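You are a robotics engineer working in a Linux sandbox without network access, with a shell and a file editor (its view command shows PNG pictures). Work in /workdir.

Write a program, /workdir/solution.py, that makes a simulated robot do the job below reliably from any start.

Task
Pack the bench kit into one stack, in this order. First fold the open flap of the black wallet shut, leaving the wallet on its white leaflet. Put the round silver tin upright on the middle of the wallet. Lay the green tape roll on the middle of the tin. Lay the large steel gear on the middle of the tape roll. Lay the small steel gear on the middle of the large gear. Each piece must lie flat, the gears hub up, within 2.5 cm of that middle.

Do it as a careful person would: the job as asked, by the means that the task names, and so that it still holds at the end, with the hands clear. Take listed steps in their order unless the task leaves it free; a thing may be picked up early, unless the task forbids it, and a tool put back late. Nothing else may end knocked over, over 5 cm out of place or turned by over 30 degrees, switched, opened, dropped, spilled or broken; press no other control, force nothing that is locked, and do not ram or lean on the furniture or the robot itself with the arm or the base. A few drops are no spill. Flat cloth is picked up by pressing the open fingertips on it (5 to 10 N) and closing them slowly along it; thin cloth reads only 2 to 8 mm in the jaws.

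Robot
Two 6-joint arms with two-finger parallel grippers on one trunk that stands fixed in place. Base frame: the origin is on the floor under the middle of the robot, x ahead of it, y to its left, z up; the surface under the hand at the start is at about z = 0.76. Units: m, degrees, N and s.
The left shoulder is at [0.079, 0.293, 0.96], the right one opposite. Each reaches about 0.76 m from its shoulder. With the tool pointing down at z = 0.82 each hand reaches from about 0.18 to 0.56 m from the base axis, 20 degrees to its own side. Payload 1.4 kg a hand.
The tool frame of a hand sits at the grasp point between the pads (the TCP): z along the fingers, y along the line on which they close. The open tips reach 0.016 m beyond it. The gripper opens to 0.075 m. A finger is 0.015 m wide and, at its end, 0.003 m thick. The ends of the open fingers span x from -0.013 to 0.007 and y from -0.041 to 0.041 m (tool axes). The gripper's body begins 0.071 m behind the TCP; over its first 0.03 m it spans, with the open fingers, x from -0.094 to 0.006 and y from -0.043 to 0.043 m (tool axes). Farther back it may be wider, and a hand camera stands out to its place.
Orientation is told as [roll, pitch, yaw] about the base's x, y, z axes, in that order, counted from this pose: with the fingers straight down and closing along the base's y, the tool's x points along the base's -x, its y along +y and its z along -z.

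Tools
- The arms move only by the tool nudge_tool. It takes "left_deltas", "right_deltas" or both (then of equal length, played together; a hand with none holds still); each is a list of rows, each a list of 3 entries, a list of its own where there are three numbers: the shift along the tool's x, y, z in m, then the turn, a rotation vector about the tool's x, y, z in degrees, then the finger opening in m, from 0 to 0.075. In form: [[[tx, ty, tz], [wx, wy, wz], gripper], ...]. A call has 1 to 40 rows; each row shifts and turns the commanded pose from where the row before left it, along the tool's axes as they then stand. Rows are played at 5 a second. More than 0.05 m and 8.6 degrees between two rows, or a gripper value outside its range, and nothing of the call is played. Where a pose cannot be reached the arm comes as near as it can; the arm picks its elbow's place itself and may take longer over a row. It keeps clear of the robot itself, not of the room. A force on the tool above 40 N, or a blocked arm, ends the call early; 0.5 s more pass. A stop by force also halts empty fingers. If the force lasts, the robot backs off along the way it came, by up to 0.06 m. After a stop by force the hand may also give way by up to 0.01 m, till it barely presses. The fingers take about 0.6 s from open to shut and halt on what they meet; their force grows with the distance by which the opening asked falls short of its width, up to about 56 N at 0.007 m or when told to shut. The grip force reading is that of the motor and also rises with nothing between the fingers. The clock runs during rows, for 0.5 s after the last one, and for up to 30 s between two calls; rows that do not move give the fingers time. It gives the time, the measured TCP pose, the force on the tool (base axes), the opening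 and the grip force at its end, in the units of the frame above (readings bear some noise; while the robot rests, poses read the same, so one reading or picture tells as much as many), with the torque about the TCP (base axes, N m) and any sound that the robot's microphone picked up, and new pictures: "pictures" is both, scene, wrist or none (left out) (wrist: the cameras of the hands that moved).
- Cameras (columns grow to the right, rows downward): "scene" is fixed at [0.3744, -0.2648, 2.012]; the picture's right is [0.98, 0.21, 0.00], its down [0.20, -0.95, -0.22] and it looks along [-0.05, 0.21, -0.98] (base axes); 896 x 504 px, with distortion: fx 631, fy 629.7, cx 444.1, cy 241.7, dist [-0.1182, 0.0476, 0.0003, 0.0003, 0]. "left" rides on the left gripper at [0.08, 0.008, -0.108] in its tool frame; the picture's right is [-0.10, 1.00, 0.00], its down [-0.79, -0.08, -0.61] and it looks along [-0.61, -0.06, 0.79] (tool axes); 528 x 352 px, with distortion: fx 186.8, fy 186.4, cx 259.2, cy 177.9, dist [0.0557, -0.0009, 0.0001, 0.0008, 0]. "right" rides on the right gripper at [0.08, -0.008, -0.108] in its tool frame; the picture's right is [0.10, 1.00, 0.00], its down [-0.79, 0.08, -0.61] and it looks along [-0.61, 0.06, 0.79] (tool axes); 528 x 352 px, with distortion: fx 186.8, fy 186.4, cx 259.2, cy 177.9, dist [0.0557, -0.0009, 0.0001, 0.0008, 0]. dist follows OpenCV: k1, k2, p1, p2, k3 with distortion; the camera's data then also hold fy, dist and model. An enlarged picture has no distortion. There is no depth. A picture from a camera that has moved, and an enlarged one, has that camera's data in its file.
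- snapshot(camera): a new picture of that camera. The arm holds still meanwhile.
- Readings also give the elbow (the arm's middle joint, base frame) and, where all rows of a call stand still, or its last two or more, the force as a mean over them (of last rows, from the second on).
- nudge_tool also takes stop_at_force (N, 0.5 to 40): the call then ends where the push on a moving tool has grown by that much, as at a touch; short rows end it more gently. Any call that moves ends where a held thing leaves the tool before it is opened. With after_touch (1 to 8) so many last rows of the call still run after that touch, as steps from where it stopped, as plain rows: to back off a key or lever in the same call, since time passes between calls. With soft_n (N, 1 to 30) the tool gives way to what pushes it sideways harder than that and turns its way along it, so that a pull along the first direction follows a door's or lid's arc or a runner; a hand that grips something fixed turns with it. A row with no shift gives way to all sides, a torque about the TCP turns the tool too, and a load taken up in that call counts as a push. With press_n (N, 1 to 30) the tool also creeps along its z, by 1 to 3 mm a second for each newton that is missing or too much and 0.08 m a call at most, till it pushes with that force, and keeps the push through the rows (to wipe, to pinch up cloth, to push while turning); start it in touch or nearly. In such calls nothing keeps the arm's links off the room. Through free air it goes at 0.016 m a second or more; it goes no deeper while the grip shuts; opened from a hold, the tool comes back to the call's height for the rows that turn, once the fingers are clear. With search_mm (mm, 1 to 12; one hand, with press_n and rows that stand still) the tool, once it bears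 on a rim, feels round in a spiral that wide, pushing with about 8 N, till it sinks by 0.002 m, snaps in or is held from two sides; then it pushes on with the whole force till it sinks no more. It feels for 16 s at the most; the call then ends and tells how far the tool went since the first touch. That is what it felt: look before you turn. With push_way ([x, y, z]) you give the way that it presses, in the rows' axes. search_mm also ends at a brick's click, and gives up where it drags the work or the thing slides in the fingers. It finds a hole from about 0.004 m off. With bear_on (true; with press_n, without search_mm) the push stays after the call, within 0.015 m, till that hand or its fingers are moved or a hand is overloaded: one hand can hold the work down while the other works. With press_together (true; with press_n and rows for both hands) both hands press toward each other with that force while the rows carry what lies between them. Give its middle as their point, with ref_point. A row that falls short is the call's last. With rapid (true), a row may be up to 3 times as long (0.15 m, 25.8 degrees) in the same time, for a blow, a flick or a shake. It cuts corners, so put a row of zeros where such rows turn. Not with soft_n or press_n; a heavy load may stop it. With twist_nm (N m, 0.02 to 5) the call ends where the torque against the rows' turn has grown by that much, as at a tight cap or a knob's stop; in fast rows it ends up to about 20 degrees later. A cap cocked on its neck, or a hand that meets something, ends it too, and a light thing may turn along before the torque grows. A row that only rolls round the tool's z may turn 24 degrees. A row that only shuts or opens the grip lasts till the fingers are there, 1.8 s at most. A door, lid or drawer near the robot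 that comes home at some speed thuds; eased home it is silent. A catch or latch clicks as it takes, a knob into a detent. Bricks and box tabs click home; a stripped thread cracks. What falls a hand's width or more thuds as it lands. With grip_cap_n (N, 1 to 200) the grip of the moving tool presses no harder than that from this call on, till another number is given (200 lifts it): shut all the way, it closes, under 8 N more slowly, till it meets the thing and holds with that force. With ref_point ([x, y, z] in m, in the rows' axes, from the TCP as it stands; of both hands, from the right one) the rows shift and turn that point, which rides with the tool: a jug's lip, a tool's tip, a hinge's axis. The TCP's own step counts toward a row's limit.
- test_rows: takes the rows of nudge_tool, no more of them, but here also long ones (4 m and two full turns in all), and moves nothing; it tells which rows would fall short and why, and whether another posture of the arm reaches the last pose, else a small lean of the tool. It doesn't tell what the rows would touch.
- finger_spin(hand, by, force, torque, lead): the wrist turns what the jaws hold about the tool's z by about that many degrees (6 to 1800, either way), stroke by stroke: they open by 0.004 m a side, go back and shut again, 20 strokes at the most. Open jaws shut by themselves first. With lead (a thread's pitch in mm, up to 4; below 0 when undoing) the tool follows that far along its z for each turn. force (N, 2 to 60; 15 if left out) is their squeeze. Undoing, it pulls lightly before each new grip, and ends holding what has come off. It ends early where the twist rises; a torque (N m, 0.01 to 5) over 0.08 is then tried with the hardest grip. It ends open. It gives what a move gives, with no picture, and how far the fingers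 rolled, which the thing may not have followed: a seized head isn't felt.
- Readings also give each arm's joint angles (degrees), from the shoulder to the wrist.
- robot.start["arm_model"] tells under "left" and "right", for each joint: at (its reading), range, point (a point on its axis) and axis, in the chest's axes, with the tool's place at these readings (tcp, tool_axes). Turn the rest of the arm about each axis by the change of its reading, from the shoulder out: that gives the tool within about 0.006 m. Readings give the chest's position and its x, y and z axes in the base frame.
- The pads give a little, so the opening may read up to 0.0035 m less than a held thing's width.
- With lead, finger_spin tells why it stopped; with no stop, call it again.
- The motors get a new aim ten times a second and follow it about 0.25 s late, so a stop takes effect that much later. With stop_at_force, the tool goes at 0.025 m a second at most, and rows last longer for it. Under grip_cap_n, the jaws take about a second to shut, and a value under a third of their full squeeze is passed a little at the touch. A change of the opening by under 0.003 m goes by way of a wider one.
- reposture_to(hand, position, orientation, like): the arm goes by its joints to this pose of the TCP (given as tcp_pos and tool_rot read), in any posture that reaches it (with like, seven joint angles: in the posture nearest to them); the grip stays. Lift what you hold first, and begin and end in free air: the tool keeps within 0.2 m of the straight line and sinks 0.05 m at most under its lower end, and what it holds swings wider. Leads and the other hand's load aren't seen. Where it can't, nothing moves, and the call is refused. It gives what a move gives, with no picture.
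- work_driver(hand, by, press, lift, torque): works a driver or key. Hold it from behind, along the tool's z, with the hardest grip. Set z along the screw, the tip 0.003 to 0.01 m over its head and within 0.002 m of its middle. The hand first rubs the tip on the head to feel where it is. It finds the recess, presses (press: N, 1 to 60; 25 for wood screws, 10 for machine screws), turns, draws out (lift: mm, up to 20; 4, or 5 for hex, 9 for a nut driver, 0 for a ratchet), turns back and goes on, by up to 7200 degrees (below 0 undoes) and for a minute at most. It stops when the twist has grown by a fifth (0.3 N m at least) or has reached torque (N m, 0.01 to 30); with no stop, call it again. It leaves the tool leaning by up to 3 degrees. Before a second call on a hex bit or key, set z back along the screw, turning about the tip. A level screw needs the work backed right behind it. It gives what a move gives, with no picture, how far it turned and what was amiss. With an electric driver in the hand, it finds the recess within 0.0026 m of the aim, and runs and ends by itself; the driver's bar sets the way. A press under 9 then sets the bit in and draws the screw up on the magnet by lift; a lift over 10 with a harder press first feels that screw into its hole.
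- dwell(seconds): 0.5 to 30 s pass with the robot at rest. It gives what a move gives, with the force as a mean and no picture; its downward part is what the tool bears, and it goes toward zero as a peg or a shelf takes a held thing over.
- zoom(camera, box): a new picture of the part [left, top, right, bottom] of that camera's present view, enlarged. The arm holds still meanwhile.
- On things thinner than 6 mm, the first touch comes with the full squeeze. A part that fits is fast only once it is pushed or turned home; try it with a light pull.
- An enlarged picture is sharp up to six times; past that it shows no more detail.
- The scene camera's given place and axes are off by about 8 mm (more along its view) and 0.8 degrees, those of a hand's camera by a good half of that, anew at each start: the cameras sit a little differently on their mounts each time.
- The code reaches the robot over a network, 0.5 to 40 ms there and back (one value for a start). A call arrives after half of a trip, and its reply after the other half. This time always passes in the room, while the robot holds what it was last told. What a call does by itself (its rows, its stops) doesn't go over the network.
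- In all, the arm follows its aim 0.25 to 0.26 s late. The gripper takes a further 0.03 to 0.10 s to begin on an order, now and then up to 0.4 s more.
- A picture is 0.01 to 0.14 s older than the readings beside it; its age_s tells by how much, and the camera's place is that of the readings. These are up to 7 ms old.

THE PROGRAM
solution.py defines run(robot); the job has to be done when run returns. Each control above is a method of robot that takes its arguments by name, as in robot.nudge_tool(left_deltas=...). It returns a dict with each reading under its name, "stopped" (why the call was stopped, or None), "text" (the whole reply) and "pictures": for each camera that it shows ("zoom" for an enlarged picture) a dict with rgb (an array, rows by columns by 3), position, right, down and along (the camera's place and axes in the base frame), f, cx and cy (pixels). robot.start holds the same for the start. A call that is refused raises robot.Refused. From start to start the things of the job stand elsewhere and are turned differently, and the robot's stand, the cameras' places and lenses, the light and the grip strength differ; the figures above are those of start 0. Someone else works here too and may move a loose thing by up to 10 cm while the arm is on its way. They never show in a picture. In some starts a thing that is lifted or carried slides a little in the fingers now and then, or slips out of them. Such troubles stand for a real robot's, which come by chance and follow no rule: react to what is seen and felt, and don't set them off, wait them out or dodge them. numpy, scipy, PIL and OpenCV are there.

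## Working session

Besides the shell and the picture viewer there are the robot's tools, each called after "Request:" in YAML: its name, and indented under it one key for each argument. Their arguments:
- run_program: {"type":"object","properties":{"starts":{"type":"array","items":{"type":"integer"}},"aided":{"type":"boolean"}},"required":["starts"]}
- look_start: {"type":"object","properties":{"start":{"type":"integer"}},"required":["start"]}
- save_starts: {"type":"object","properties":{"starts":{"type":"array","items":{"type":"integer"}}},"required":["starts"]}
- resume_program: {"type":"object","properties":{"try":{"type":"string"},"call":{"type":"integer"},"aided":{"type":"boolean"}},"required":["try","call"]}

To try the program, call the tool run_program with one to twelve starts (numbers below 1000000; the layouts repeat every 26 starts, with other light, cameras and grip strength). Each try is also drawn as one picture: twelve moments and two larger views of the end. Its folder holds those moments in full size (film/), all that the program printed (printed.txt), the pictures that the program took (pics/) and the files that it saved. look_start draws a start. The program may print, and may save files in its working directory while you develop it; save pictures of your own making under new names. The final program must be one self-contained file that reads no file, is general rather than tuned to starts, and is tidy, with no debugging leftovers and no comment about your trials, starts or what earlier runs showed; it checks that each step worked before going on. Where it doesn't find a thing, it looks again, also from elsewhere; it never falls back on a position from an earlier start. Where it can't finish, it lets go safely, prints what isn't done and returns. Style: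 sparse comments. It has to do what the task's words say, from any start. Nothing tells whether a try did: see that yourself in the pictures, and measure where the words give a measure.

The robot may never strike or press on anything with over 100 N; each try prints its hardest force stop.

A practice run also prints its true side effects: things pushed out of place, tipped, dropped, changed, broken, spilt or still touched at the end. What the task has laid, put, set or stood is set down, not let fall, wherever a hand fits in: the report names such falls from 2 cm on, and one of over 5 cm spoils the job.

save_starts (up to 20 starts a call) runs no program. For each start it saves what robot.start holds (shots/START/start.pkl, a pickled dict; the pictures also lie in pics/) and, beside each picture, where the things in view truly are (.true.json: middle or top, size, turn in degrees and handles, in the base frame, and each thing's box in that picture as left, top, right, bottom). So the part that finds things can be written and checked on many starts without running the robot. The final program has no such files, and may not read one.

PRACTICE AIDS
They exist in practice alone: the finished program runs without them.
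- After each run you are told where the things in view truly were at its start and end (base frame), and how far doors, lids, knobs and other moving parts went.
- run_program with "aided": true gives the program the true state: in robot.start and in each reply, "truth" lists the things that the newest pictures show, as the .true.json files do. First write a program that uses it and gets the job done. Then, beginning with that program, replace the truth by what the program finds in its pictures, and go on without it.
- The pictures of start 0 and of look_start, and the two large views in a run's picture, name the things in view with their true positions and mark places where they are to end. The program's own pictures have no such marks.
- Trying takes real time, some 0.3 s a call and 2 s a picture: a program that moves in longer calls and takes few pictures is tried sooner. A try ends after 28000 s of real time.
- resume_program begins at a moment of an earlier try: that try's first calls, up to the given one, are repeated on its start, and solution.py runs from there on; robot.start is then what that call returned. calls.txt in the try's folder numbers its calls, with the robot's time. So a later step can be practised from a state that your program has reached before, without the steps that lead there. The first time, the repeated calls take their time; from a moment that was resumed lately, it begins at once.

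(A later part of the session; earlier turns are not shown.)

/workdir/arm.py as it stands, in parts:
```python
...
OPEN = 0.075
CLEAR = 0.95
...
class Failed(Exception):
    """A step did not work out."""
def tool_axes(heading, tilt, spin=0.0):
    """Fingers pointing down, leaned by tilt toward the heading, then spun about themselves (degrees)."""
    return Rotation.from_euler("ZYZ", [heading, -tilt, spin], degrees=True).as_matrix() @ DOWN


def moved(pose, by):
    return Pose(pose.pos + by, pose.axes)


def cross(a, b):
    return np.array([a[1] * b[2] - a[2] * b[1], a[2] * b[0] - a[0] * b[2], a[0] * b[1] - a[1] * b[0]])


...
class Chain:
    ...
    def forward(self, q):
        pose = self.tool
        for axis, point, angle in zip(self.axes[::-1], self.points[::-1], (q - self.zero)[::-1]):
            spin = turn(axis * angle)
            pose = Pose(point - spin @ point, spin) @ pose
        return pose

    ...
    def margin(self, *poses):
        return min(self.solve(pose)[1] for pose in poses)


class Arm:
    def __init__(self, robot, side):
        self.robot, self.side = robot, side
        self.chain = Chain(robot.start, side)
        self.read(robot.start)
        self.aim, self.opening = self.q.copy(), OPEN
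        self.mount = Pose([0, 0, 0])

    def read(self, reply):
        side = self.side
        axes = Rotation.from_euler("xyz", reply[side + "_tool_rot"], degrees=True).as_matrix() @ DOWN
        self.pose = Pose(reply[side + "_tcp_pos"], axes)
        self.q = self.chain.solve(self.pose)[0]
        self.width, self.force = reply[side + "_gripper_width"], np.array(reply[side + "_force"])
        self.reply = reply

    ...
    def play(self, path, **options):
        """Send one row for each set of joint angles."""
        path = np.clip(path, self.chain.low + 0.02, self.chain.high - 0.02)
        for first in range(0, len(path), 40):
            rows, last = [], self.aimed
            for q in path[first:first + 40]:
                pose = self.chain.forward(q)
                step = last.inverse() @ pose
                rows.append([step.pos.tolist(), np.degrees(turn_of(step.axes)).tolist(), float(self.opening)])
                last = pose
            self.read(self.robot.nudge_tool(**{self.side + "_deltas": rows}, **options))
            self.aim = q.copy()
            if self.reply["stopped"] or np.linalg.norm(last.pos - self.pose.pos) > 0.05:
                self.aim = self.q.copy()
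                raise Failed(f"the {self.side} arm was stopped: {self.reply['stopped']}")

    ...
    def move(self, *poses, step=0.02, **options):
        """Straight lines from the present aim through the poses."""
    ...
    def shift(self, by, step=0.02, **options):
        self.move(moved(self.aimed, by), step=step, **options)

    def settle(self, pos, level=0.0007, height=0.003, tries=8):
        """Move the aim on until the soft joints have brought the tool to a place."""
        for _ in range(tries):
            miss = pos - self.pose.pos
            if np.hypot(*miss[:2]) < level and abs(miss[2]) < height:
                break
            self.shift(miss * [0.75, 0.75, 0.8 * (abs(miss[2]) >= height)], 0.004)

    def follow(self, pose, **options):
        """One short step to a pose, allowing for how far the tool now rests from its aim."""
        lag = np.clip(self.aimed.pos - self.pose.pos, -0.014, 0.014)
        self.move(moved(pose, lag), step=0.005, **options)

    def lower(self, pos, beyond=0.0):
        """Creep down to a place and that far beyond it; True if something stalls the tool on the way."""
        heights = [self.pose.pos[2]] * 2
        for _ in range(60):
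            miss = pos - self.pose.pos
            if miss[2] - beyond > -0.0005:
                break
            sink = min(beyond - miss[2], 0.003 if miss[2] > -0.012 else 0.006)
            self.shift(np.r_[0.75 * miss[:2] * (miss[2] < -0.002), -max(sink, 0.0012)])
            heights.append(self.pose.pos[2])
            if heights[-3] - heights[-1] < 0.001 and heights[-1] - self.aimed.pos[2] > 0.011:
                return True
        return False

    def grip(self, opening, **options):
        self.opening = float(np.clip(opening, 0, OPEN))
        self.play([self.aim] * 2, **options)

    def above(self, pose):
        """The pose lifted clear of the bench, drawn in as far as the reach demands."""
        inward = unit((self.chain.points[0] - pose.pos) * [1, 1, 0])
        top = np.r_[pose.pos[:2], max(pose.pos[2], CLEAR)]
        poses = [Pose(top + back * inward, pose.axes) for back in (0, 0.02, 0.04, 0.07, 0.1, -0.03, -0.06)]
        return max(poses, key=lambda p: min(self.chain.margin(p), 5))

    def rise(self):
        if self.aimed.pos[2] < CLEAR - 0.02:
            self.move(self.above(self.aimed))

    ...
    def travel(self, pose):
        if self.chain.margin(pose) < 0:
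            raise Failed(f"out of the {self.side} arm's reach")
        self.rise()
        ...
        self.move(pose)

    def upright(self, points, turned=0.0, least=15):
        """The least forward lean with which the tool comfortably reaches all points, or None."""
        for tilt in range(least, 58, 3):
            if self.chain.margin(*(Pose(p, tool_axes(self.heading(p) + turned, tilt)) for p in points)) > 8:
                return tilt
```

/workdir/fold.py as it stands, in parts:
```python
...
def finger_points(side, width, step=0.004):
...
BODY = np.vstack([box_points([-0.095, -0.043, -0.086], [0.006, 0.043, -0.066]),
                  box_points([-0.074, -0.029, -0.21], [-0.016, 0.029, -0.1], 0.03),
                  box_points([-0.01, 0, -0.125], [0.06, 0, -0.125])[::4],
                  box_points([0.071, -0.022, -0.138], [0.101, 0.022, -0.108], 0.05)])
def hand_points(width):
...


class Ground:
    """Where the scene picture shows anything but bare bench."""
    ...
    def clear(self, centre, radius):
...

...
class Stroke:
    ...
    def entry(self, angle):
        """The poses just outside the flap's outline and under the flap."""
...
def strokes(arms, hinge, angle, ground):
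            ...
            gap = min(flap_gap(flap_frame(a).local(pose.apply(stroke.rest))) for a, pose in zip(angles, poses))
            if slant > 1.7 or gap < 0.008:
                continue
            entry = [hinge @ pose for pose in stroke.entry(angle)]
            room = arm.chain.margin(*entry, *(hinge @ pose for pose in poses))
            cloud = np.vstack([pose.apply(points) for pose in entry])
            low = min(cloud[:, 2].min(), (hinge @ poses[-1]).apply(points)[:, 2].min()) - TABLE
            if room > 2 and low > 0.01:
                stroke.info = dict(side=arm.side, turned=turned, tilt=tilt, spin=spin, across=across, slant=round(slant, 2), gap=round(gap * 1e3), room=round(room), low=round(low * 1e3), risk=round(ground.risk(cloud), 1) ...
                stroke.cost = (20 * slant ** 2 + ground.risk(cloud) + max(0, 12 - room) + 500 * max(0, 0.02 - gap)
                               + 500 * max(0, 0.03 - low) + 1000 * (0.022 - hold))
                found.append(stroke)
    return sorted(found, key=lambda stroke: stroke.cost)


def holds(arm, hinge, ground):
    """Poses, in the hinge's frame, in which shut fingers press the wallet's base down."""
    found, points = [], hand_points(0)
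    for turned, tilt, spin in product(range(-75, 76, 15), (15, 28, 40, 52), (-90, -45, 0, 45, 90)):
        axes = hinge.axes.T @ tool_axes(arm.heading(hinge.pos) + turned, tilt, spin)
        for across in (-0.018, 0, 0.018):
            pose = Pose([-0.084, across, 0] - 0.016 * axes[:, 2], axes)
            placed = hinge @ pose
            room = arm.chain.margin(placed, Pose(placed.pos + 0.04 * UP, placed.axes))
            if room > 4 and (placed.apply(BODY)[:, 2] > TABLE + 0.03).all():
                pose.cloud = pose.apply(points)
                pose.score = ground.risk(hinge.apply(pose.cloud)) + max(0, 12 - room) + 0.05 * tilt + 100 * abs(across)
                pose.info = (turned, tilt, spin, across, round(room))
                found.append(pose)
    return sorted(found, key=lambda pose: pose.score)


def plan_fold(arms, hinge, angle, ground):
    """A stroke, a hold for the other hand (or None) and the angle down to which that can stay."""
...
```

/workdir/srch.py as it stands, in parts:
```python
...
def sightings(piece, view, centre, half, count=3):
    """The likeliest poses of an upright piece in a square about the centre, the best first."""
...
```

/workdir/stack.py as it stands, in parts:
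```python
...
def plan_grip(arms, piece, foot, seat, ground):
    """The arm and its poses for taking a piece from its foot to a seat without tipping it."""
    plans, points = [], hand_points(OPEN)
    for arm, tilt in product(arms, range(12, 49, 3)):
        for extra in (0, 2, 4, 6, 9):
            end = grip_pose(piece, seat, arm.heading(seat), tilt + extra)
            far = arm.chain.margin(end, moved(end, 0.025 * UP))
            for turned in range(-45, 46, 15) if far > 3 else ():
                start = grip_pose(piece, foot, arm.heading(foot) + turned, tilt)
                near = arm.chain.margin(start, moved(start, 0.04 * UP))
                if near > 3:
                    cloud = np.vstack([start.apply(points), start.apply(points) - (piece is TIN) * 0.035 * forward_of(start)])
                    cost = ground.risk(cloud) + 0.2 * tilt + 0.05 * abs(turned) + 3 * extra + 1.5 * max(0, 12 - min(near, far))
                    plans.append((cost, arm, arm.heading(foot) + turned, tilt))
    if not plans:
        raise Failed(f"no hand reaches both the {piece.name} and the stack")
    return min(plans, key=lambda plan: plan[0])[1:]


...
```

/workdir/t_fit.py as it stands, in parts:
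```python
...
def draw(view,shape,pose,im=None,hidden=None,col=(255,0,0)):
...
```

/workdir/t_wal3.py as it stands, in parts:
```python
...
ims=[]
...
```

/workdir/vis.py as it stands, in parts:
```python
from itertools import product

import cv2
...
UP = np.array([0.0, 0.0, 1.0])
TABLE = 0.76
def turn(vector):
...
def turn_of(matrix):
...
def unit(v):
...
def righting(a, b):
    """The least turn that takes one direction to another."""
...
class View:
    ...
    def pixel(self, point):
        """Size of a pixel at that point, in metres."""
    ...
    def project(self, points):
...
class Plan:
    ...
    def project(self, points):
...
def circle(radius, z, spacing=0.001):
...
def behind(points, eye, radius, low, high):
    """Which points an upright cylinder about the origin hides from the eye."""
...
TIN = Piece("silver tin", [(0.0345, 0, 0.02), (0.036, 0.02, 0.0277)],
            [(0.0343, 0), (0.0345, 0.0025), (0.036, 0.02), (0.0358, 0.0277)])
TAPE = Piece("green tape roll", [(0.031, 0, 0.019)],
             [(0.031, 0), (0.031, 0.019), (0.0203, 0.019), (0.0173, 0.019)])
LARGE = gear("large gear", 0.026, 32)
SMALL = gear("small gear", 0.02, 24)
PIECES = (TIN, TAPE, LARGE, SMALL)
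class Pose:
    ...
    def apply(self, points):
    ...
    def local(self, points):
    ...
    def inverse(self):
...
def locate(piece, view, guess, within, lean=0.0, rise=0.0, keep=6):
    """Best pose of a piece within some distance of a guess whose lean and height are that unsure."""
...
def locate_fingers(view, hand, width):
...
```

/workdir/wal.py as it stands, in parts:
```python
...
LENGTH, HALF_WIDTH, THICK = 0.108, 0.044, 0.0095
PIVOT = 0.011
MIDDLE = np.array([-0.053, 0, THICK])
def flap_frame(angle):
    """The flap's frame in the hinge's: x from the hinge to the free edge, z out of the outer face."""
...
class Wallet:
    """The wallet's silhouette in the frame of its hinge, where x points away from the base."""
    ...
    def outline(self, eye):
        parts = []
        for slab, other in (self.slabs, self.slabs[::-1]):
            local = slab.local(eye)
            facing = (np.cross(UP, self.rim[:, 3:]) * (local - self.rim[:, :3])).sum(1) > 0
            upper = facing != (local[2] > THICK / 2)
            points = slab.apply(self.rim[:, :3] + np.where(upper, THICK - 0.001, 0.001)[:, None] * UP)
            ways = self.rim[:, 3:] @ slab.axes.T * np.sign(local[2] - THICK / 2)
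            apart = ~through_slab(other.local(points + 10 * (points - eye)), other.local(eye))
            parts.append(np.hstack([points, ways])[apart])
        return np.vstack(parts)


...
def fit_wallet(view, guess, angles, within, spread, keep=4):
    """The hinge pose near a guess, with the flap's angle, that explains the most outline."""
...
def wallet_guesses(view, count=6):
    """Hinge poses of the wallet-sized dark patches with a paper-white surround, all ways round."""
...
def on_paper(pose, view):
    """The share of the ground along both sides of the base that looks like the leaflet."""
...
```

View /workdir/m.png

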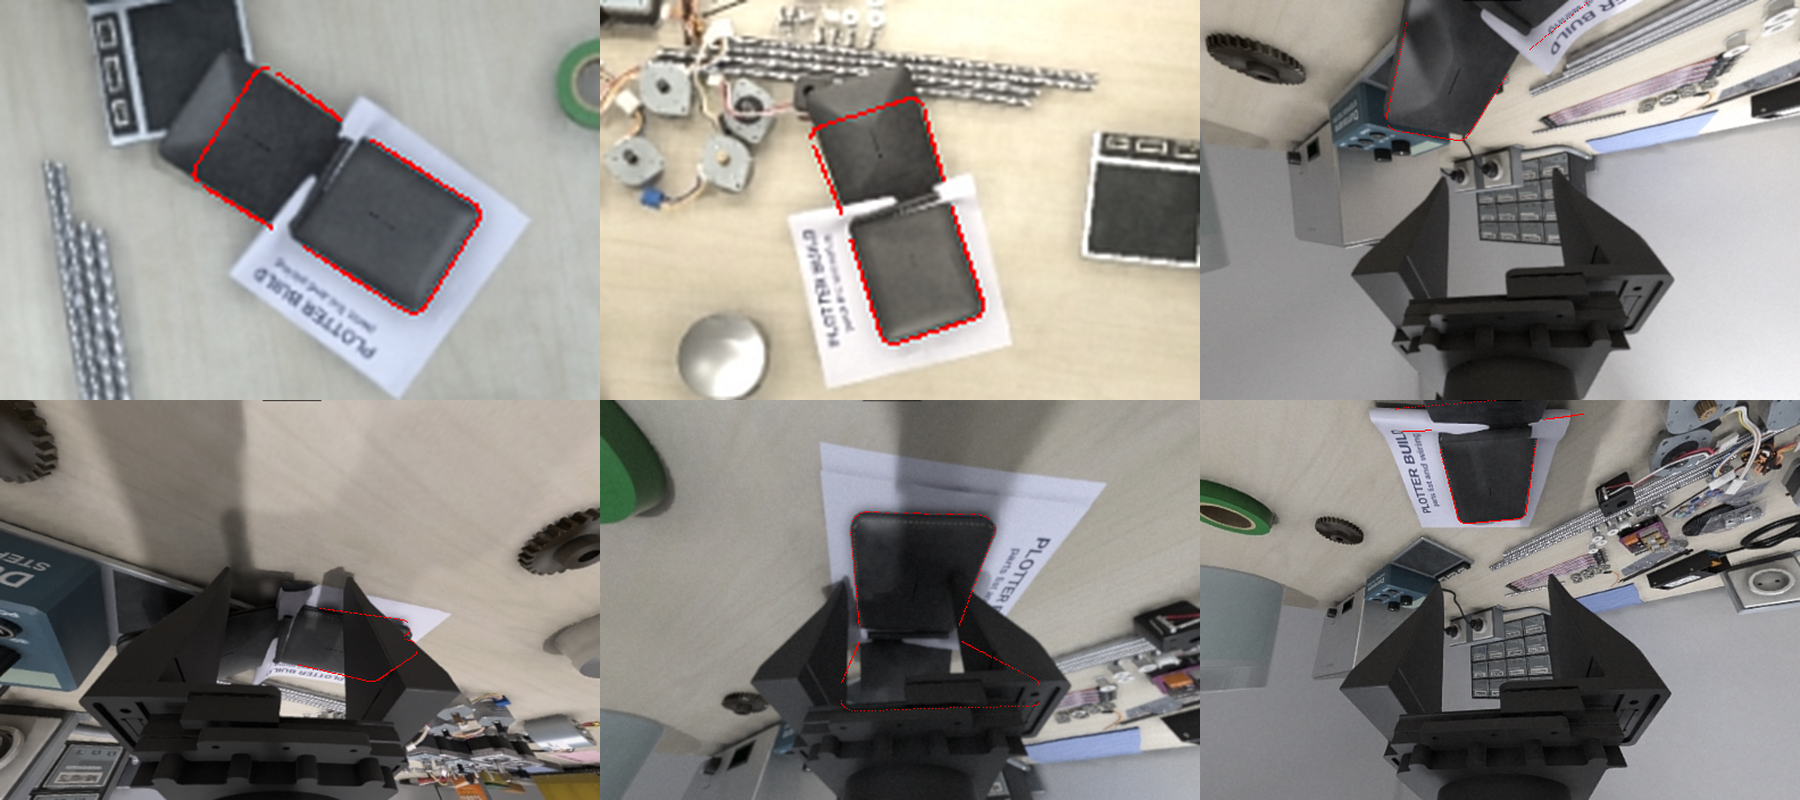

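```bash
cd /workdir && python3 - <<'E'
s=open('wal.py').read()
s=s.replace('''            parts.append(np.hstack([points, ways])[apart])
''','''            shown = np.cumsum(np.linalg.norm(np.cross(ways, unit(points - eye)), axis=1))
            parts.append(np.hstack([points, ways])[apart & (np.diff(np.floor(shown), prepend=0) > 0)])
''')
open('wal.py','w').write(s)

s=open('arm.py').read()
a=s.index('    def lower(self');b=s.index('    def grip(self')
s=s[:a]+'''    def lower(self, pos, beyond=0.0):
        """Creep down to a place and that far beyond it; True if something stalls the tool on the way."""
        free = 0.011
        trace = []  #D
        for _ in range(60):
            miss, height = pos - self.pose.pos, self.pose.pos[2]
            if miss[2] - beyond > -0.0005:
                break
            sink = np.clip(beyond - miss[2], 0.0012, 0.0025 if miss[2] > -0.005 - beyond / 2 else 0.006)
            self.shift(np.r_[0.75 * miss[:2], -sink])
            lag = self.pose.pos[2] - self.aimed.pos[2]
            trace.append("%.1f/%.1f" % ((self.pose.pos[2] - pos[2]) * 1e3, lag * 1e3))  #D
            if height - self.pose.pos[2] > 0.5 * sink:
                free = lag
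            elif lag > free + 0.0035 and miss[2] > -0.004 - beyond or lag > 0.018:
                print("      stall", *trace)  #D
                return True
        print("      lower", *trace)  #D
        return False

    def press(self, depth):
        """Sink the aim in the way that makes the blocked tool push straight down."""
        slope = np.array([self.chain.forward(self.aim + 1e-4 * e).pos[2] - self.aimed.pos[2] for e in np.eye(6)]) / 1e-4
        self.play([self.aim - depth * slope / (slope @ slope)])

'''+s[b:]
s=s.replace('''            self.read(self.robot.nudge_tool(**{self.side + "_deltas": rows}, **options))
''','''            try:
                self.read(self.robot.nudge_tool(**{self.side + "_deltas": rows}, **options))
            except self.robot.Refused as error:
                raise Failed(f"the {self.side} arm refused a move: {error}") from error
''')
s=s.replace('''    def upright(self, points, turned=0.0, least=15):
        """The least forward lean with which the tool comfortably reaches all points, or None."""
        for tilt in range(least, 58, 3):
            if self.chain.margin(*(Pose(p, tool_axes(self.heading(p) + turned, tilt)) for p in points)) > 8:
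                return tilt
''','''    def upright(self, points):
        """The least leaning attitude in which the tool comfortably reaches all points."""
        choices = [tool_axes(self.heading(points[0]), tilt) for tilt in range(15, 58, 3)]
        return max(choices, key=lambda axes: min(self.chain.margin(*(Pose(p, axes) for p in points)), 8))
''')
open('arm.py','w').write(s)

s=open('fold.py').read()
s=s.replace("from itertools import product\n","")
s=s.replace("risk=round(ground.risk(cloud), 1))","risk=round(ground.risk(cloud), 1))  #D")
s=s.replace("pose.info = (turned, tilt, spin, across, round(room))","pose.info = (turned, tilt, spin, across, round(room))  #D")
open('fold.py','w').write(s)
E
cat > eyes.py <<'E'
from fold import *
from srch import *
from dbg import *  #D

ANY_ANGLE, WIDE_OPEN = range(0, 176, 8), range(96, 176, 8)
SCENE_SPREAD = [0.02, 0.02, 0.001, 0.001, 0.001, 0.2, 0.2]
HAND_SPREAD = [0.03, 0.03, 0.008, 0.03, 0.03, 0.1, 0.2]
SURE = {TIN: 0.76, TAPE: 0.7, LARGE: 0.36, SMALL: 0.36}
OFF_CENTRE = {TIN: 0.02, TAPE: 0.018, LARGE: 0.015, SMALL: 0.0075}


class Sight:
    """A thing as one hand saw it, and the turn that corrects that hand's reading of its own attitude."""

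    def __init__(self, arm, seen, axes):
        self.skew, self.score = axes @ seen.axes.T, seen.score
        self.pose = Pose(arm.pose.pos + self.skew @ (seen.pos - arm.pose.pos), axes)

    def expected(self, arm):
        """How the thing should look from where the hand is now."""
        return Pose(arm.pose.pos + self.skew.T @ (self.pose.pos - arm.pose.pos), self.skew.T @ self.pose.axes)

    def command(self, pose):
        return Pose(pose.pos, self.skew.T @ pose.axes)

    def at(self, local):
        return self.command(self.pose @ local)


def level_sight(arm, seen):
    """A sight of something that lies level, unless it leans by more than the hand can be wrong."""
    lean = righting(seen.axes[:, 2], UP)
    return Sight(arm, seen, turn(lean * (np.linalg.norm(lean) < 0.15)) @ seen.axes)


class Eyes:
    """Finds the things of the job with the scene camera and the hands' cameras."""

    def __init__(self, robot, arms):
        self.robot, self.arms = robot, arms
        self.scene = self.wallet = None
        self.places = {}

    def picture(self, camera):
        return View(self.robot.snapshot(camera=camera)["pictures"][camera])

    def zoom(self, camera, view, points, margin):
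        """An enlarged picture of the points, with a margin (m) around them."""
        points = np.atleast_2d(points)
        uv, pad = view.project(points), margin / np.maximum(view.pixel(points), 1e-5)[:, None]
        low, high = np.maximum((uv - pad).min(0), 0), np.minimum((uv + pad).max(0), view.size)
        reach = np.clip(((high - low) / view.size).max(), 0.15, 0.99) * view.size / 2
        centre = np.clip((low + high) / 2, reach, view.size - reach - 1)
        box = [int(v) for v in (*(centre - reach), *(centre + reach))]
        near = View(self.robot.zoom(camera=camera, box=box)["pictures"]["zoom"])
        near.tint = view.tint if camera == "scene" else near.tint
        return near

    def hand_view(self, arm, points, margin):
        """An enlarged picture from a hand, with its camera's true place and with the fingers masked."""
        lens = arm.pose @ arm.camera
        arm.lens.pos, arm.lens.axes = lens.pos, lens.axes
        view = self.zoom(arm.side, arm.lens, points, margin)
        camera = arm.pose @ arm.mount @ arm.pose.inverse() @ Pose(view.pos, view.axes)
        view.pos, view.axes = camera.pos, camera.axes
        view.mask = np.zeros(view.size[::-1], np.uint8)
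        for side in (-1, 1):
            uv = view.project(arm.pose.apply(finger_points(side, arm.width, 0.008)))
            cv2.fillConvexPoly(view.mask, cv2.convexHull(uv.astype(np.int32)), 1)
        return view

    def calibrate(self, arm):
        """Find where the fingers truly are in the hand's camera."""
        arm.lens = self.picture(arm.side)
        arm.camera = arm.pose.inverse() @ Pose(arm.lens.pos, arm.lens.axes)
        fingers = locate_fingers(self.hand_view_plain(arm), arm.pose, arm.width)
        log("fingers", arm.side, fingers.score, arm.pose.local(fingers.pos) * 1e3)  #D
        if fingers.score > 0.6:
            arm.mount = fingers.inverse() @ arm.pose

    def hand_view_plain(self, arm):
        return self.zoom(arm.side, arm.lens, arm.pose.pos, 0.056)

    def park(self):
        for arm in sorted(self.arms, key=lambda arm: -arm.pose.pos[2]):
            arm.park()

    def survey(self):
        self.park()
        self.scene = self.picture("scene")
        return self.scene

    def lookouts(self):
        """Views of the bench from the hands, for what the scene camera does not show."""
        for arm, heading in product(self.arms, (-40, -5, 30)):
            heading *= 1 if arm.side == "left" else -1
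            way = np.array([np.cos(np.radians(heading)), np.sin(np.radians(heading)), 0])
            spot = np.r_[arm.chain.points[0][:2], TABLE] + 0.44 * way
            axes = tool_axes(heading, 12)
            arm.travel(Pose(spot - 0.22 * axes[:, 2], axes))
            yield spot, self.hand_view(arm, spot, 0.13)
            if heading in (30, -30):
                arm.park()

    def best_wallet(self, view, guesses, angles):
        last = self.wallet
        guesses = [guess for guess in guesses if last is None or guess.axes[:, 0] @ last.axes[:, 0] > 0.6]
        fits = [fit_wallet(view, guess, angles, 0.016, SCENE_SPREAD, 3) for guess in guesses]
        fits = [pose for pose in fits if pose.score > 0.55 and on_paper(pose, view) > 0.25]
        return max(fits, key=lambda pose: pose.merit + on_paper(pose, view), default=None)

    def find_wallet(self, angles):
        """The pose of the wallet's hinge on the bench, with the flap's angle."""
        scene = self.survey()
        best = self.wallet and self.best_wallet(scene, [self.wallet], angles)
        if best is None or best.score < 0.85:
            known = [best] if best else []
            best = (self.best_wallet(scene, known + wallet_guesses(scene, 2), angles)
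                    or self.best_wallet(scene, wallet_guesses(scene, 7), angles))
        if best:
            ends = best.apply(np.array([[-0.06, 0, 0], [0.06 if max(angles) > 90 else -0.05, 0, 0.03]]))
            self.close_up = self.zoom("scene", scene, ends, 0.085)
            best = fit_wallet(self.close_up, Pose([*best.pos[:2], TABLE + PIVOT], best.axes), angles, 0.01, SCENE_SPREAD)
            record("scene", self.robot, self.close_up, best, Wallet(best.angle), best)  #D
        else:
            found = (self.best_wallet(view, wallet_guesses(view, 3), angles) for _, view in self.lookouts())
            best = next(filter(None, found), None)
            self.survey()
        if best is None:
            raise Failed("the wallet was not found")
        level = turn(righting(best.axes[:, 2], UP)) @ best.axes
        self.wallet = Pose([*best.pos[:2], TABLE + PIVOT], level, best.score)
        self.wallet.angle = best.angle
        log("scene wallet", best.score, best.pos, "yaw", np.degrees(np.arctan2(level[1, 0], level[0, 0])), "angle", best.angle)  #D
        return self.wallet

    def see_wallet(self, arm, guess, angles, within, view=None):
        if view is None:
            slabs = [slab for angle in (angles[0], angles[-1], np.mean(angles)) for slab in Wallet(angle).slabs]
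            view = self.hand_view(arm, guess.apply(np.vstack([slab.apply(Wallet.rim[::9, :3]) for slab in slabs])), within)
        seen = fit_wallet(view, guess, angles, within, HAND_SPREAD, 6)
        record("hand", self.robot, view, guess, Wallet(seen.angle), seen, angles, within)  #D
        sight = Sight(arm, seen, self.wallet.axes)
        sight.angle = seen.angle
        log("wallet", arm.side, seen.score, "off", (seen.pos - guess.pos) * 1e3, "angle", seen.angle, "skew", np.degrees(turn_of(sight.skew)))  #D
        return sight

    def inspect_wallet(self, arm, angles):
        """Take a hand's camera to the wallet and look at all of it."""
        middle = self.wallet.apply(MIDDLE * (self.wallet.angle < 100))
        choices = [tool_axes(arm.heading(middle), tilt) for tilt in range(15, 60, 5)]
        poses = [Pose(middle - 0.17 * axes[:, 2] + 0.01 * UP, axes) for axes in choices]
        arm.travel(max(poses, key=lambda pose: min(arm.chain.margin(pose), 6)))
        sight = self.see_wallet(arm, self.wallet, angles, 0.04)
        if sight.score < 0.5:
            raise Failed("the wallet is not where it was seen")
        return sight

    def find(self, piece):
        """Where a piece stands; the hands have to be out of the way."""
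        centres = [np.array([0.48, y, TABLE]) for y in (-0.09, 0.18, -0.36, 0.45)]
        doubtful = []
        for centre in [self.places[piece]] + centres if piece in self.places else centres:
            tile = self.zoom("scene", self.scene, centre, 0.185)
            centre = tile.pos + tile.axes[:, 2] * (TABLE - tile.pos[2]) / tile.axes[2, 2]
            for other in PIECES:
                if other is piece or other not in self.places:
                    for pose in sightings(other, tile, centre, 0.36):
                        if pose.score > SURE[other]:
                            self.places[other] = pose.pos
                            log("found", other.name, pose.pos, pose.score)  #D
                            if other is piece:
                                return pose.pos
                            break
                        doubtful += [pose] * (other is piece)
        doubtful.sort(key=lambda pose: -pose.score)
        closer = ((pose.pos, self.zoom("scene", self.scene, pose.pos, 0.07), 0.04) for pose in doubtful[:4])
        for centre, view, half in chain(closer, ((spot, view, 0.2) for spot, view in self.lookouts())):
            poses = [pose for rise in (0, 0.02) for pose in sightings(piece, view, centre + rise * UP, half + piece.radius)]
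            best = max(poses, key=lambda pose: pose.score, default=Pose(centre))
            log("closer", piece.name, best.pos, best.score)  #D
            if best.score > SURE[piece]:
                self.places[piece] = best.pos
                return best.pos
        raise Failed(f"the {piece.name} was not found")

    def see(self, arm, piece, guess, within, view=None):
        """A piece's pose as the hand's camera shows it; it looks harder if the first fit is poor."""
        if view is None:
            view = self.hand_view(arm, guess.pos + piece.face / 2 * UP, piece.radius + within + 0.004)
        seen = locate(piece, view, guess, within, 0.05 if within > 0.01 else 0.02, 0.008)
        if seen.score < GOOD[piece]:
            log("   poor", seen.score)  #D
            wider = locate(piece, view, guess, max(within, 0.016), 0.3, 0.022 if within > 0.01 else 0.012, 12)
            seen = wider if wider.score > seen.score + 0.05 else seen
        record("piece", self.robot, view, guess, piece, seen, within)  #D
        log("see", piece.name, seen.score, "off", (seen.pos - guess.pos) * 1e3, "lean", np.degrees(righting(UP, seen.axes[:, 2]))[:2])  #D
        if seen.score < GOOD[piece] - 0.15:
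            raise Failed(f"the {piece.name} is not where it should be")
        return seen

    def count_stacked(self, most):
        """How many pieces lie properly on the wallet, the seat for the next, and that one's place if it is near."""
        middle = self.find_wallet([0]).apply(MIDDLE)
        view, stray = self.close_up, None
        for count in range(most, 0, -1):
            piece = PIECES[count - 1]
            floor = middle + sum(lower.height for lower in PIECES[:count - 1]) * UP
            top = locate(piece, view, Pose(floor), 0.035, 0.02, 0.002)
            record("stack", self.robot, view, Pose(floor), piece, top)  #D
            log("stacked?", piece.name, top.score, (top.pos - middle) * 1e3)  #D
            if top.score < GOOD[piece] - 0.12:
                stray = view.blocker = None
                continue
            view.blocker = piece, top
            under = middle
            if count > 1:
                below = PIECES[count - 2]
                under = locate(below, view, Pose(floor - below.height * UP), 0.03, 0.02, 0.002)
                log("      on", below.name, under.score, (top.pos - under.pos) * 1e3)  #D
                under = under.pos
            if np.hypot(*(top.pos - under)[:2]) < OFF_CENTRE[piece]:
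                return count, top.pos + piece.height * UP, stray
            stray = top.pos
        return 0, self.wallet.apply(SEAT), stray
E
sed -i 's/^OFF_CENTRE = /GOOD = {TIN: 0.72, TAPE: 0.75, LARGE: 0.6, SMALL: 0.6}\nSEAT = MIDDLE - [0.006, 0, 0]\nOFF_CENTRE = /' eyes.py
sed -i 's/^from itertools import product$/from itertools import chain, product/' vis.py
cat > dbg.py <<'E'
import pickle, numpy as np, os
from PIL import Image
np.set_printoptions(suppress=True, linewidth=200)
COUNT=[0]; LAST={}
def log(*a):
    print(*[np.round(x, 3 if np.abs(x).max() < 1 else 1) if isinstance(x, (np.ndarray, float)) else x for x in a], flush=True)
def record(kind, robot, view, guess, shape, seen, *more):
    from t_fit import draw
    from vis import Pose
    COUNT[0]+=1
    Image.fromarray(draw(view, shape, seen)).save(f"d{COUNT[0]:02d}_{kind}.jpg", quality=88)
    e,view._edges=view._edges,None
    b=view.blocker; view.blocker=b and (b[0].name,b[1])
    pickle.dump((kind,view,guess,getattr(shape,'name',None),seen,more), open(f"r{COUNT[0]:02d}_{kind}.pkl","wb"))
    view._edges=e; view.blocker=b
def peek(eyes, spot, tag=''):
    COUNT[0]+=1
    Image.fromarray(eyes.zoom("scene", eyes.scene, spot, 0.15).rgb).save(f"d{COUNT[0]:02d}_peek{tag}.jpg", quality=88)
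E
cat > task.py <<'E'
from eyes import *

CORNER = np.array([0.0065, 0, 0.0155])
TIP_GAP = {TIN: 0.008, TAPE: 0.004, LARGE: 0.0012, SMALL: 0.0012}


def grip_pose(piece, foot, heading, tilt):
    """The hand's pose for holding a piece that stands at foot."""
    axes = tool_axes(heading, tilt)
    pos = foot - axes @ [-0.002, 0, 0.008 if piece.teeth else 0.002]
    return Pose([*pos[:2], foot[2] + TIP_GAP[piece] - (axes @ CORNER)[2]], axes)


def forward_of(pose):
    return unit(np.cross(pose.axes[:, 1], UP))


def plan_grip(arms, piece, foot, seat, ground):
    """The arm, heading and tilt for taking a piece from its foot to a seat without tipping it."""
    plans, points = [], hand_points(OPEN)
    for arm, tilt in product(arms, range(12, 49, 3)):
        for extra in (0, 2, 4, 6, 9):
            end = grip_pose(piece, seat, arm.heading(seat), tilt + extra)
            far = arm.chain.margin(end, moved(end, 0.025 * UP))
            for turned in range(-45, 46, 15) if far > 3 else ():
                start = grip_pose(piece, foot, arm.heading(foot) + turned, tilt)
                near = arm.chain.margin(start, moved(start, 0.04 * UP))
                if near > 3:
                    cloud = start.apply(points)
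                    risk = ground.risk(np.vstack([cloud, cloud - 0.035 * forward_of(start)]) if piece is TIN else cloud)
                    cost = risk + 0.2 * tilt + 0.05 * abs(turned) + 3 * extra + 1.5 * max(0, 12 - min(near, far))
                    plans.append((cost, arm, arm.heading(foot) + turned, tilt, tilt + extra))
    if not plans:
        raise Failed(f"no hand reaches both the {piece.name} and the stack")
    return min(plans, key=lambda plan: plan[0])[1:]


class Folding:
    """Shuts the wallet: one hand pins its base while a finger of the other swings the flap over."""

    def __init__(self, eyes):
        self.eyes, self.arms = eyes, eyes.arms
        self.home = None

    def run(self):
        angles, pressed, trouble = WIDE_OPEN, False, "it did not stay shut"
        for _ in range(9):
            try:
                wallet = self.eyes.find_wallet(angles)
                arm = min(self.arms, key=lambda arm: np.linalg.norm(wallet.pos - arm.chain.points[0]))
                sight = self.eyes.inspect_wallet(arm, WIDE_OPEN if wallet.angle > 110 else angles)
                if sight.angle > 55:
                    lifter, stroke, sight, holder, until = self.prepare(arm, sight)
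                    self.home, angles, pressed = self.home or wallet, ANY_ANGLE, False
                    self.swing(lifter, stroke, sight, holder, until)
                elif sight.angle > (10 if pressed else 4):
                    self.press(arm, sight)
                    pressed = True
                elif not self.restore(arm, sight):
                    return
            except Failed as error:
                log("FAILED", error)  #D
                trouble = error
                for arm in self.arms:
                    arm.back_off()
        raise Failed(f"folding the wallet did not work: {trouble}")

    def prepare(self, first, sight):
        """Pin the base and bring the lifting hand next to the flap."""
        wallet, angle = self.eyes.wallet, sight.angle
        ground = Ground(self.eyes.scene)
        for x, radius in ((-0.08, 0.075), (-0.04, 0.075), (0, 0.055), (-0.055 * np.cos(np.radians(angle)), 0.05)):
            ground.clear(wallet.apply(np.array([x, 0, 0])), radius)
        ground.plan.origin += (sight.pose.pos - wallet.pos)[:2]
        stroke, hold, until = plan_fold(self.arms, Pose([*sight.pose.pos[:2], wallet.pos[2]], wallet.axes), angle, ground)
        log(stroke.info, hold and hold.info, until)  #D
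        lifter, angles = stroke.arm, [angle - 7, angle, angle + 7]
        other = self.arms[lifter is self.arms[0]]
        if hold:
            lifter.park()
            self.pin(other, (sight if first is other else self.eyes.inspect_wallet(other, angles)).at(hold))
        else:
            other.park()
        lifter.opening = OPEN
        lifter.travel(viewpoint(lifter, sight.at(stroke.entry(angle)[0]), sight.pose, angle))
        sight = self.eyes.see_wallet(lifter, sight.pose, angles, 0.028)
        if sight.score < 0.45:
            raise Failed("the flap is not where it was seen")
        return lifter, stroke, sight, hold and other, until

    def pin(self, arm, pose, opening=0.0):
        arm.opening = opening
        arm.travel(moved(pose, 0.04 * UP))
        if not arm.lower(pose.pos, 0.015):
            raise Failed("the hand did not meet the wallet")
        arm.press(0.008)
        log("pinned", (arm.pose.pos - pose.pos) * 1e3, arm.force)  #D

    def swing(self, lifter, stroke, sight, holder, until):
        outside, under = (sight.at(pose) for pose in stroke.entry(sight.angle))
        lifter.move(moved(outside, 0.04 * UP), moved(outside, 0.012 * UP))
        lifter.lower(outside.pos)
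        peek(self.eyes, self.eyes.wallet.pos, "outside")  #D
        for t in (0.3, 0.6, 0.85, 1):
            lifter.follow(moved(outside, t * (under.pos - outside.pos)))
        log("under", (lifter.pose.pos - under.pos) * 1e3, lifter.force)  #D
        peek(self.eyes, self.eyes.wallet.pos, "under")  #D
        for angle in np.arange(sight.angle, 24, -7):
            if holder and angle < until:
                peek(self.eyes, self.eyes.wallet.pos, "leave")  #D
                holder.back_off()
                holder.park()
                holder = None
            lifter.follow(sight.at(stroke.at(angle, np.interp(angle, [35, 70], [0.01, 0]))))
        lifter.shift(0.03 * UP + 0.02 * sight.pose.axes[:, 0])

    def press(self, arm, sight):
        """Ease the half-shut flap home with the fingertips."""
        spots = [sight.pose.apply(flap_frame(a).apply(np.array([0.075, 0, THICK]))) for a in np.linspace(sight.angle, 0, 7)]
        axes = sight.skew.T @ arm.upright([spots[-1], spots[0] + 0.04 * UP])
        poses = [Pose(spot - 0.016 * axes[:, 2], axes) for spot in spots]
        arm.opening = 0.0
        arm.travel(moved(poses[0], 0.03 * UP))
        for pose in poses[:-1]:
            arm.follow(moved(pose, 0.006 * UP))
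        arm.lower(poses[-1].pos, 0.015)
        arm.press(0.006)
        log("pressed", (arm.pose.pos - poses[-1].pos) * 1e3, arm.force)  #D
        arm.shift(0.04 * UP)

    def restore(self, arm, sight):
        """Slide the shut wallet and its leaflet back if the folding has dragged them; False if it has not."""
        wallet, home = self.eyes.wallet, self.home or self.eyes.wallet
        back, spin = home.apply(MIDDLE) - wallet.apply(MIDDLE), turn_of(home.axes @ wallet.axes.T)
        log("dragged", back * 1e3, np.degrees(spin[2]))  #D
        self.home = None
        if np.linalg.norm(back) < 0.028 and abs(spin[2]) < 0.3 or np.linalg.norm(back) > 0.12:
            return False
        middle = sight.pose.apply(MIDDLE)
        axes = turn(-spin / 2) @ sight.skew.T @ arm.upright([middle, middle + back, middle + 0.05 * UP])
        self.pin(arm, Pose(middle - 0.016 * axes[:, 2], axes), 0.04)
        aimed = arm.aimed
        arm.move(Pose(aimed.pos + back, turn(spin) @ aimed.axes), step=0.004)
        arm.shift(0.04 * UP)
        return True


class Carry:
    """Takes one piece from where it stands to its seat on the stack."""

    def __init__(self, eyes, piece, foot, seat):
        self.eyes, self.piece, self.foot, self.seat = eyes, piece, foot, seat
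        ground = Ground(eyes.scene)
        ground.clear(foot, piece.radius + 0.012)
        self.arm, self.heading, self.tilt, self.end_tilt = plan_grip(eyes.arms, piece, foot, seat, ground)
        log("PLAN", piece.name, self.arm.side, self.heading - self.arm.heading(foot), self.tilt, self.end_tilt)  #D
        self.held = self.taken = None

    def run(self):
        try:
            self.pick()
            self.place()
        except Failed:
            if self.taken and self.arm.width > 0.006:
                self.put_back()
            raise
        finally:
            if self.taken:
                self.release()

    def grip_for(self, sight):
        lean = Pose(sight.pose.pos, turn(righting(UP, sight.pose.axes[:, 2])))
        return sight.command(lean @ grip_pose(self.piece, np.zeros(3), self.heading, self.tilt))

    def pick(self):
        arm, piece, eyes = self.arm, self.piece, self.eyes
        grip = grip_pose(piece, self.foot, self.heading, self.tilt)
        back = -forward_of(grip)
        arm.opening = OPEN
        arm.travel(arm.drawn_in(moved(grip, 0.075 * UP + 0.02 * back)))
        sight = level_sight(arm, eyes.see(arm, piece, Pose(self.foot), 0.035))
        # The tin only just fits the jaws, so they come at it from behind.
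        offset = 0.035 * back + 0.004 * UP if piece is TIN else (piece.height + 0.006) * UP
        ready = moved(self.grip_for(sight), offset)
        arm.move(arm.drawn_in(moved(ready, 0.035 * UP)), moved(ready, 0.008 * UP))
        arm.lower(ready.pos)
        sight = level_sight(arm, eyes.see(arm, piece, sight.expected(arm), 0.008))
        grip = self.grip_for(sight)
        if piece is TIN:
            arm.lower(grip.pos + 0.03 * back)
            for way in (0.022, 0.014, 0.007, 0):
                arm.settle(grip.pos + way * back, 0.0008, 0.004, 2)
        else:
            arm.lower(grip.pos)
        log("at grip", (arm.pose.pos - grip.pos) * 1e3, arm.force)  #D
        self.taken, self.held = arm.pose, arm.pose.inverse() @ sight.expected(arm)
        self.held.pos[1] = 0
        arm.grip(0, grip_cap_n=35)
        log("gripped", arm.width * 1e3)  #D
        self.check_grip()
        arm.shift(0.04 * UP)

    def check_grip(self):
        if abs(self.arm.width + 0.0015 - 2 * self.piece.radius) > 0.005:
            raise Failed(f"the {self.piece.name} is not properly in the fingers")

    def look(self, guess, within):
        """Measure the piece in the hand and the seat below it in one picture."""
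        arm, piece, eyes = self.arm, self.piece, self.eyes
        self.check_grip()
        below = None if piece is TIN else PIECES[PIECES.index(piece) - 1]
        top = Pose(below.height * UP if below else SEAT)
        under, hanging = guess @ top.inverse(), arm.pose @ self.held
        rim = circle(below.radius + within, 0, 0.02)[:, :3] if below else Wallet(0).slabs[0].apply(Wallet.rim[::9, :3])
        points = np.vstack([under.apply(rim), hanging.apply(circle(piece.radius, piece.face, 0.02)[:, :3])])
        view = eyes.hand_view(arm, points, 0.012)
        hanging = eyes.see(arm, piece, hanging, 0.006, view)
        self.held, view.blocker = arm.pose.inverse() @ hanging, (piece, hanging)
        if below:
            sight = level_sight(arm, eyes.see(arm, below, under, within, view))
        else:
            sight = eyes.see_wallet(arm, under, [0], max(within, 0.015), view)
            if sight.score < 0.5:
                raise Failed("the wallet is not where it was seen")
        sight.pose = sight.pose @ top
        return sight

    def over(self, sight, gap, axes):
        """Where the tool has to be, in that attitude, for the piece to hang that high over its seat."""
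        return Pose(sight.pose.pos + gap * UP - sight.skew @ axes @ self.held.pos, axes)

    def place(self):
        arm, piece = self.arm, self.piece
        end = grip_pose(piece, self.seat, arm.heading(self.seat), self.end_tilt)
        hover = arm.drawn_in(moved(end, 0.05 * UP - 0.03 * forward_of(end)))
        arm.move(arm.drawn_in(Pose([*arm.aimed.pos[:2], hover.pos[2]], arm.aimed.axes)), hover)
        sight = self.look(Pose(self.seat, self.eyes.wallet.axes), 0.03)
        for turns in range(7):
            tip = righting((arm.pose @ self.held).axes[:, 2], sight.expected(arm).axes[:, 2])
            miss = self.over(sight, 0, arm.pose.axes).pos - arm.pose.pos
            aside = np.hypot(*miss[:2])
            log("place", turns, "miss", miss * 1e3, "tip", np.degrees(tip)[:2])  #D
            if aside < (0.003 if piece is SMALL else 0.005) and miss[2] > -0.003 and np.linalg.norm(tip) < 0.2:
                return
            if aside > 0.005 or np.linalg.norm(tip) > 0.2 or miss[2] > -0.004:
                self.line_up(sight, tip)
                arm.lower(self.over(sight, 0.01, arm.pose.axes).pos)
            else:
                arm.lower(self.over(sight, 0, arm.pose.axes).pos, 0.004 if piece is TIN else 0.0005)
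            sight = self.look(sight.expected(arm), 0.008)
        raise Failed(f"the {piece.name} could not be lined up with the stack")

    def line_up(self, sight, tip):
        """Hang the piece a little over its seat, as level as the reach allows."""
        arm = self.arm
        for share in (1, 0.8, 0.6, 0.4, 0.2, 0):
            axes = turn(share * tip) @ arm.pose.axes
            pose = self.over(sight, 0.024, axes)
            lowest = self.over(sight, 0, axes).apply(BODY)[:, 2].min()
            if arm.chain.margin(pose) > 2 and lowest > TABLE + 0.025:
                break
        if (1 - share) * np.linalg.norm(tip) > 0.18:
            raise Failed(f"the {self.piece.name} has turned too far in the fingers")
        arm.move(Pose([*arm.aimed.pos[:2], max(arm.aimed.pos[2], pose.pos[2])], arm.aimed.axes) if arm.pose.pos[2] < pose.pos[2] else arm.aimed,
                 Pose(pose.pos, turn(share * tip) @ arm.aimed.axes), step=0.012)

    def put_back(self):
        arm, taken = self.arm, self.taken
        if np.linalg.norm(arm.pose.pos - taken.pos) > 0.01:
            height = max(arm.aimed.pos[2] + 0.025, taken.pos[2] + 0.04)
            arm.move(*(arm.drawn_in(Pose([*pose.pos[:2], height], pose.axes)) for pose in (arm.aimed, taken)),
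                     moved(taken, 0.035 * UP))
            arm.lower(taken.pos, 0.012)

    def release(self):
        arm, back = self.arm, -forward_of(self.arm.pose)
        if arm.width < 0.006:
            arm.back_off()
            return
        arm.grip(max(2 * self.piece.radius, arm.width) + 0.012)
        arm.shift(0.008 * UP + 0.03 * back if self.piece is TIN else 0.022 * UP, 0.006)
        arm.move(arm.drawn_in(moved(arm.aimed, 0.035 * UP + 0.02 * back)))


class Job:
    def __init__(self, robot):
        self.arms = [Arm(robot, "left"), Arm(robot, "right")]
        self.eyes = Eyes(robot, self.arms)
        self.done = 0

    def run(self):
        self.eyes.park()
        for arm in self.arms:
            self.eyes.calibrate(arm)
        Folding(self.eyes).run()
        self.done = 1
        self.stack()

    def stack(self):
        tried, trouble = 0, "it did not stay in place"
        for _ in range(14):
            try:
                count, seat, stray = self.eyes.count_stacked(tried)
                self.done, tried = 1 + count, count + 1
                if count == len(PIECES):
                    return
                piece = PIECES[count]
                Carry(self.eyes, piece, self.eyes.find(piece) if stray is None else stray, seat).run()
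            except Failed as error:
                log("FAILED", error)  #D
                trouble = error
        raise Failed(trouble)


def run(robot):
    job = Job(robot)
    try:
        job.run()
        print("The wallet is shut and all four pieces are stacked on it.")
    except Failed as error:
        steps = ["folding the wallet"] + [f"stacking the {piece.name}" for piece in PIECES]
        print(f"Not done: {', '.join(steps[job.done:])} ({error}).")
        for arm in job.arms:
            with suppress(Failed):
                arm.back_off()
                arm.park()
E
python3 - <<'E'
s=open('/workdir/arm.py').read()
a=s.index('    def above(self');b=s.index('    def rise(self')
s=s[:a]+'''    def drawn_in(self, pose):
        """The pose, moved toward or away from the shoulder as far as the reach demands."""
        inward = unit((self.chain.points[0] - pose.pos) * [1, 1, 0])
        poses = [moved(pose, back * inward) for back in (0, 0.01, 0.02, 0.04, 0.07, 0.1, -0.03, -0.06)]
        return max(poses, key=lambda p: min(self.chain.margin(p), 4))

    def above(self, pose):
        return self.drawn_in(Pose([*pose.pos[:2], max(pose.pos[2], CLEAR)], pose.axes))

    def back_off(self):
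        """Lift the fingers off whatever they touch and draw them back along themselves."""
        if self.pose.pos[2] < CLEAR - 0.05:
            lifted = self.drawn_in(moved(self.aimed, 0.03 * UP))
            self.move(lifted, self.drawn_in(moved(lifted, -0.06 * lifted.axes[:, 2])))

'''+s[b:]
s=s.replace('''        self.move(moved(pose, lag), step=0.005, **options)
''','''        self.move(moved(pose, lag), step=0.007, **options)
        if np.linalg.norm(pose.pos - self.pose.pos) > 0.022:
            raise Failed(f"something is in the way of the {self.side} hand")
''')
s=s.replace("        self.mount = Pose([0, 0, 0])\n","        self.mount, self.camera, self.lens = Pose([0, 0, 0]), None, None\n")
open('/workdir/arm.py','w').write(s)
s=open('/workdir/vis.py').read()
s=s.replace("from itertools import","from contextlib import suppress\nfrom itertools import")
open('/workdir/vis.py','w').write(s)
s=open('/workdir/fold.py').read()
s+='''

def viewpoint(arm, pose, hinge, angle):
    """A place near a pose, in the same attitude, from which the hand's camera sees the wallet well."""
    shape = Wallet(angle)
    rims = [hinge.apply(slab.apply(shape.rim[::6, :3])) for slab in shape.slabs]

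    def worth(place):
        camera = place @ arm.camera
        shown = []
        for rim in rims:
            x, y, z = camera.local(rim).T
            shown.append(((np.abs(x) < 1.15 * z) & (y > -0.8 * z) & (y < -0.05 * z)).mean())
        sight = unit(rims[1].mean(0) - camera.pos)
        facing = abs(sight @ hinge.axes @ shape.slabs[1].axes[:, 2])
        return (shown[0] + 2 * shown[1] + min(facing, 0.4) + min(-sight[2], 0.4) - 2.5 * np.linalg.norm(place.pos - pose.pos)
                + min(arm.chain.margin(place) - 3, 0))

    return max((moved(pose, up * UP - back * pose.axes[:, 2] + aside * pose.axes[:, 0])
                for up, back, aside in product((0.03, 0.06, 0.09), (0.03, 0.06, 0.1, 0.14), (0, -0.04, -0.08))), key=worth)
'''
open('/workdir/fold.py','w').write(s)
E
rm stack.py
cat > solution.py <<'E'
import sys; sys.path.insert(0,'/workdir')
import task, traceback
from task import *
def run(robot):
    sys.stdout=open('log.txt','w')
    try:
        job=Job(robot);eyes=job.eyes;eyes.park()
        for arm in job.arms: eyes.calibrate(arm)
        f=Folding(eyes)
        f.pin=lambda arm,pose,opening=0.0: (setattr(arm,'opening',0.0),arm.travel(moved(pose,0.025*UP)))
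        wallet=eyes.find_wallet(WIDE_OPEN)
        for p in PIECES: eyes.find(p)
        arm=min(job.arms,key=lambda arm: np.linalg.norm(wallet.pos-arm.chain.points[0]))
        sight=eyes.inspect_wallet(arm,WIDE_OPEN)
        f.prepare(arm,sight)
        peek(eyes,wallet.pos)
    except Exception: print(traceback.format_exc())
    sys.stdout.close(); sys.stdout=sys.__stdout__
E
python3 t_wal3.py; python3 -c "import task"
```

```text
3 | 149.6 | 156 s0.83 m0.90 (0.7s) | 154 s0.81 m0.87 (0.6s) | 148 s0.56 m0.22 (0.7s) | 4 s0.49 m0.15 (0.6s)
4 | 149.6 | 126 s0.84 m0.90 (0.7s) | 133 s0.79 m0.84 (0.7s) | 154 s0.89 m0.77 (0.6s) | 149 s0.98 m0.81 (0.6s)
6 | 150.0 | 160 s0.83 m0.94 (0.7s) | 152 s0.81 m0.91 (0.7s) | 150 s0.80 m0.67 (0.7s)
9 | 125.6 | 124 s0.89 m0.95 (0.7s) | 123 s0.86 m0.90 (0.7s) | 125 s0.92 m0.78 (0.7s)
12 | 149.2 | 147 s0.83 m0.93 (0.7s) | 150 s0.84 m0.95 (0.7s) | 50 s0.63 m0.42 (0.7s) | 150 s0.73 m0.74 (0.7s)
17 | 149.2 | 157 s0.91 m1.07 (0.6s) | 157 s0.87 m1.01 (0.6s) | 150 s0.84 m0.49 (0.7s)
24 | 149.2 | 155 s0.99 m1.19 (0.7s) | 156 s0.98 m1.18 (0.7s) | 130 s0.91 m0.52 (0.7s) | 151 s1.00 m0.80 (0.7s)
```

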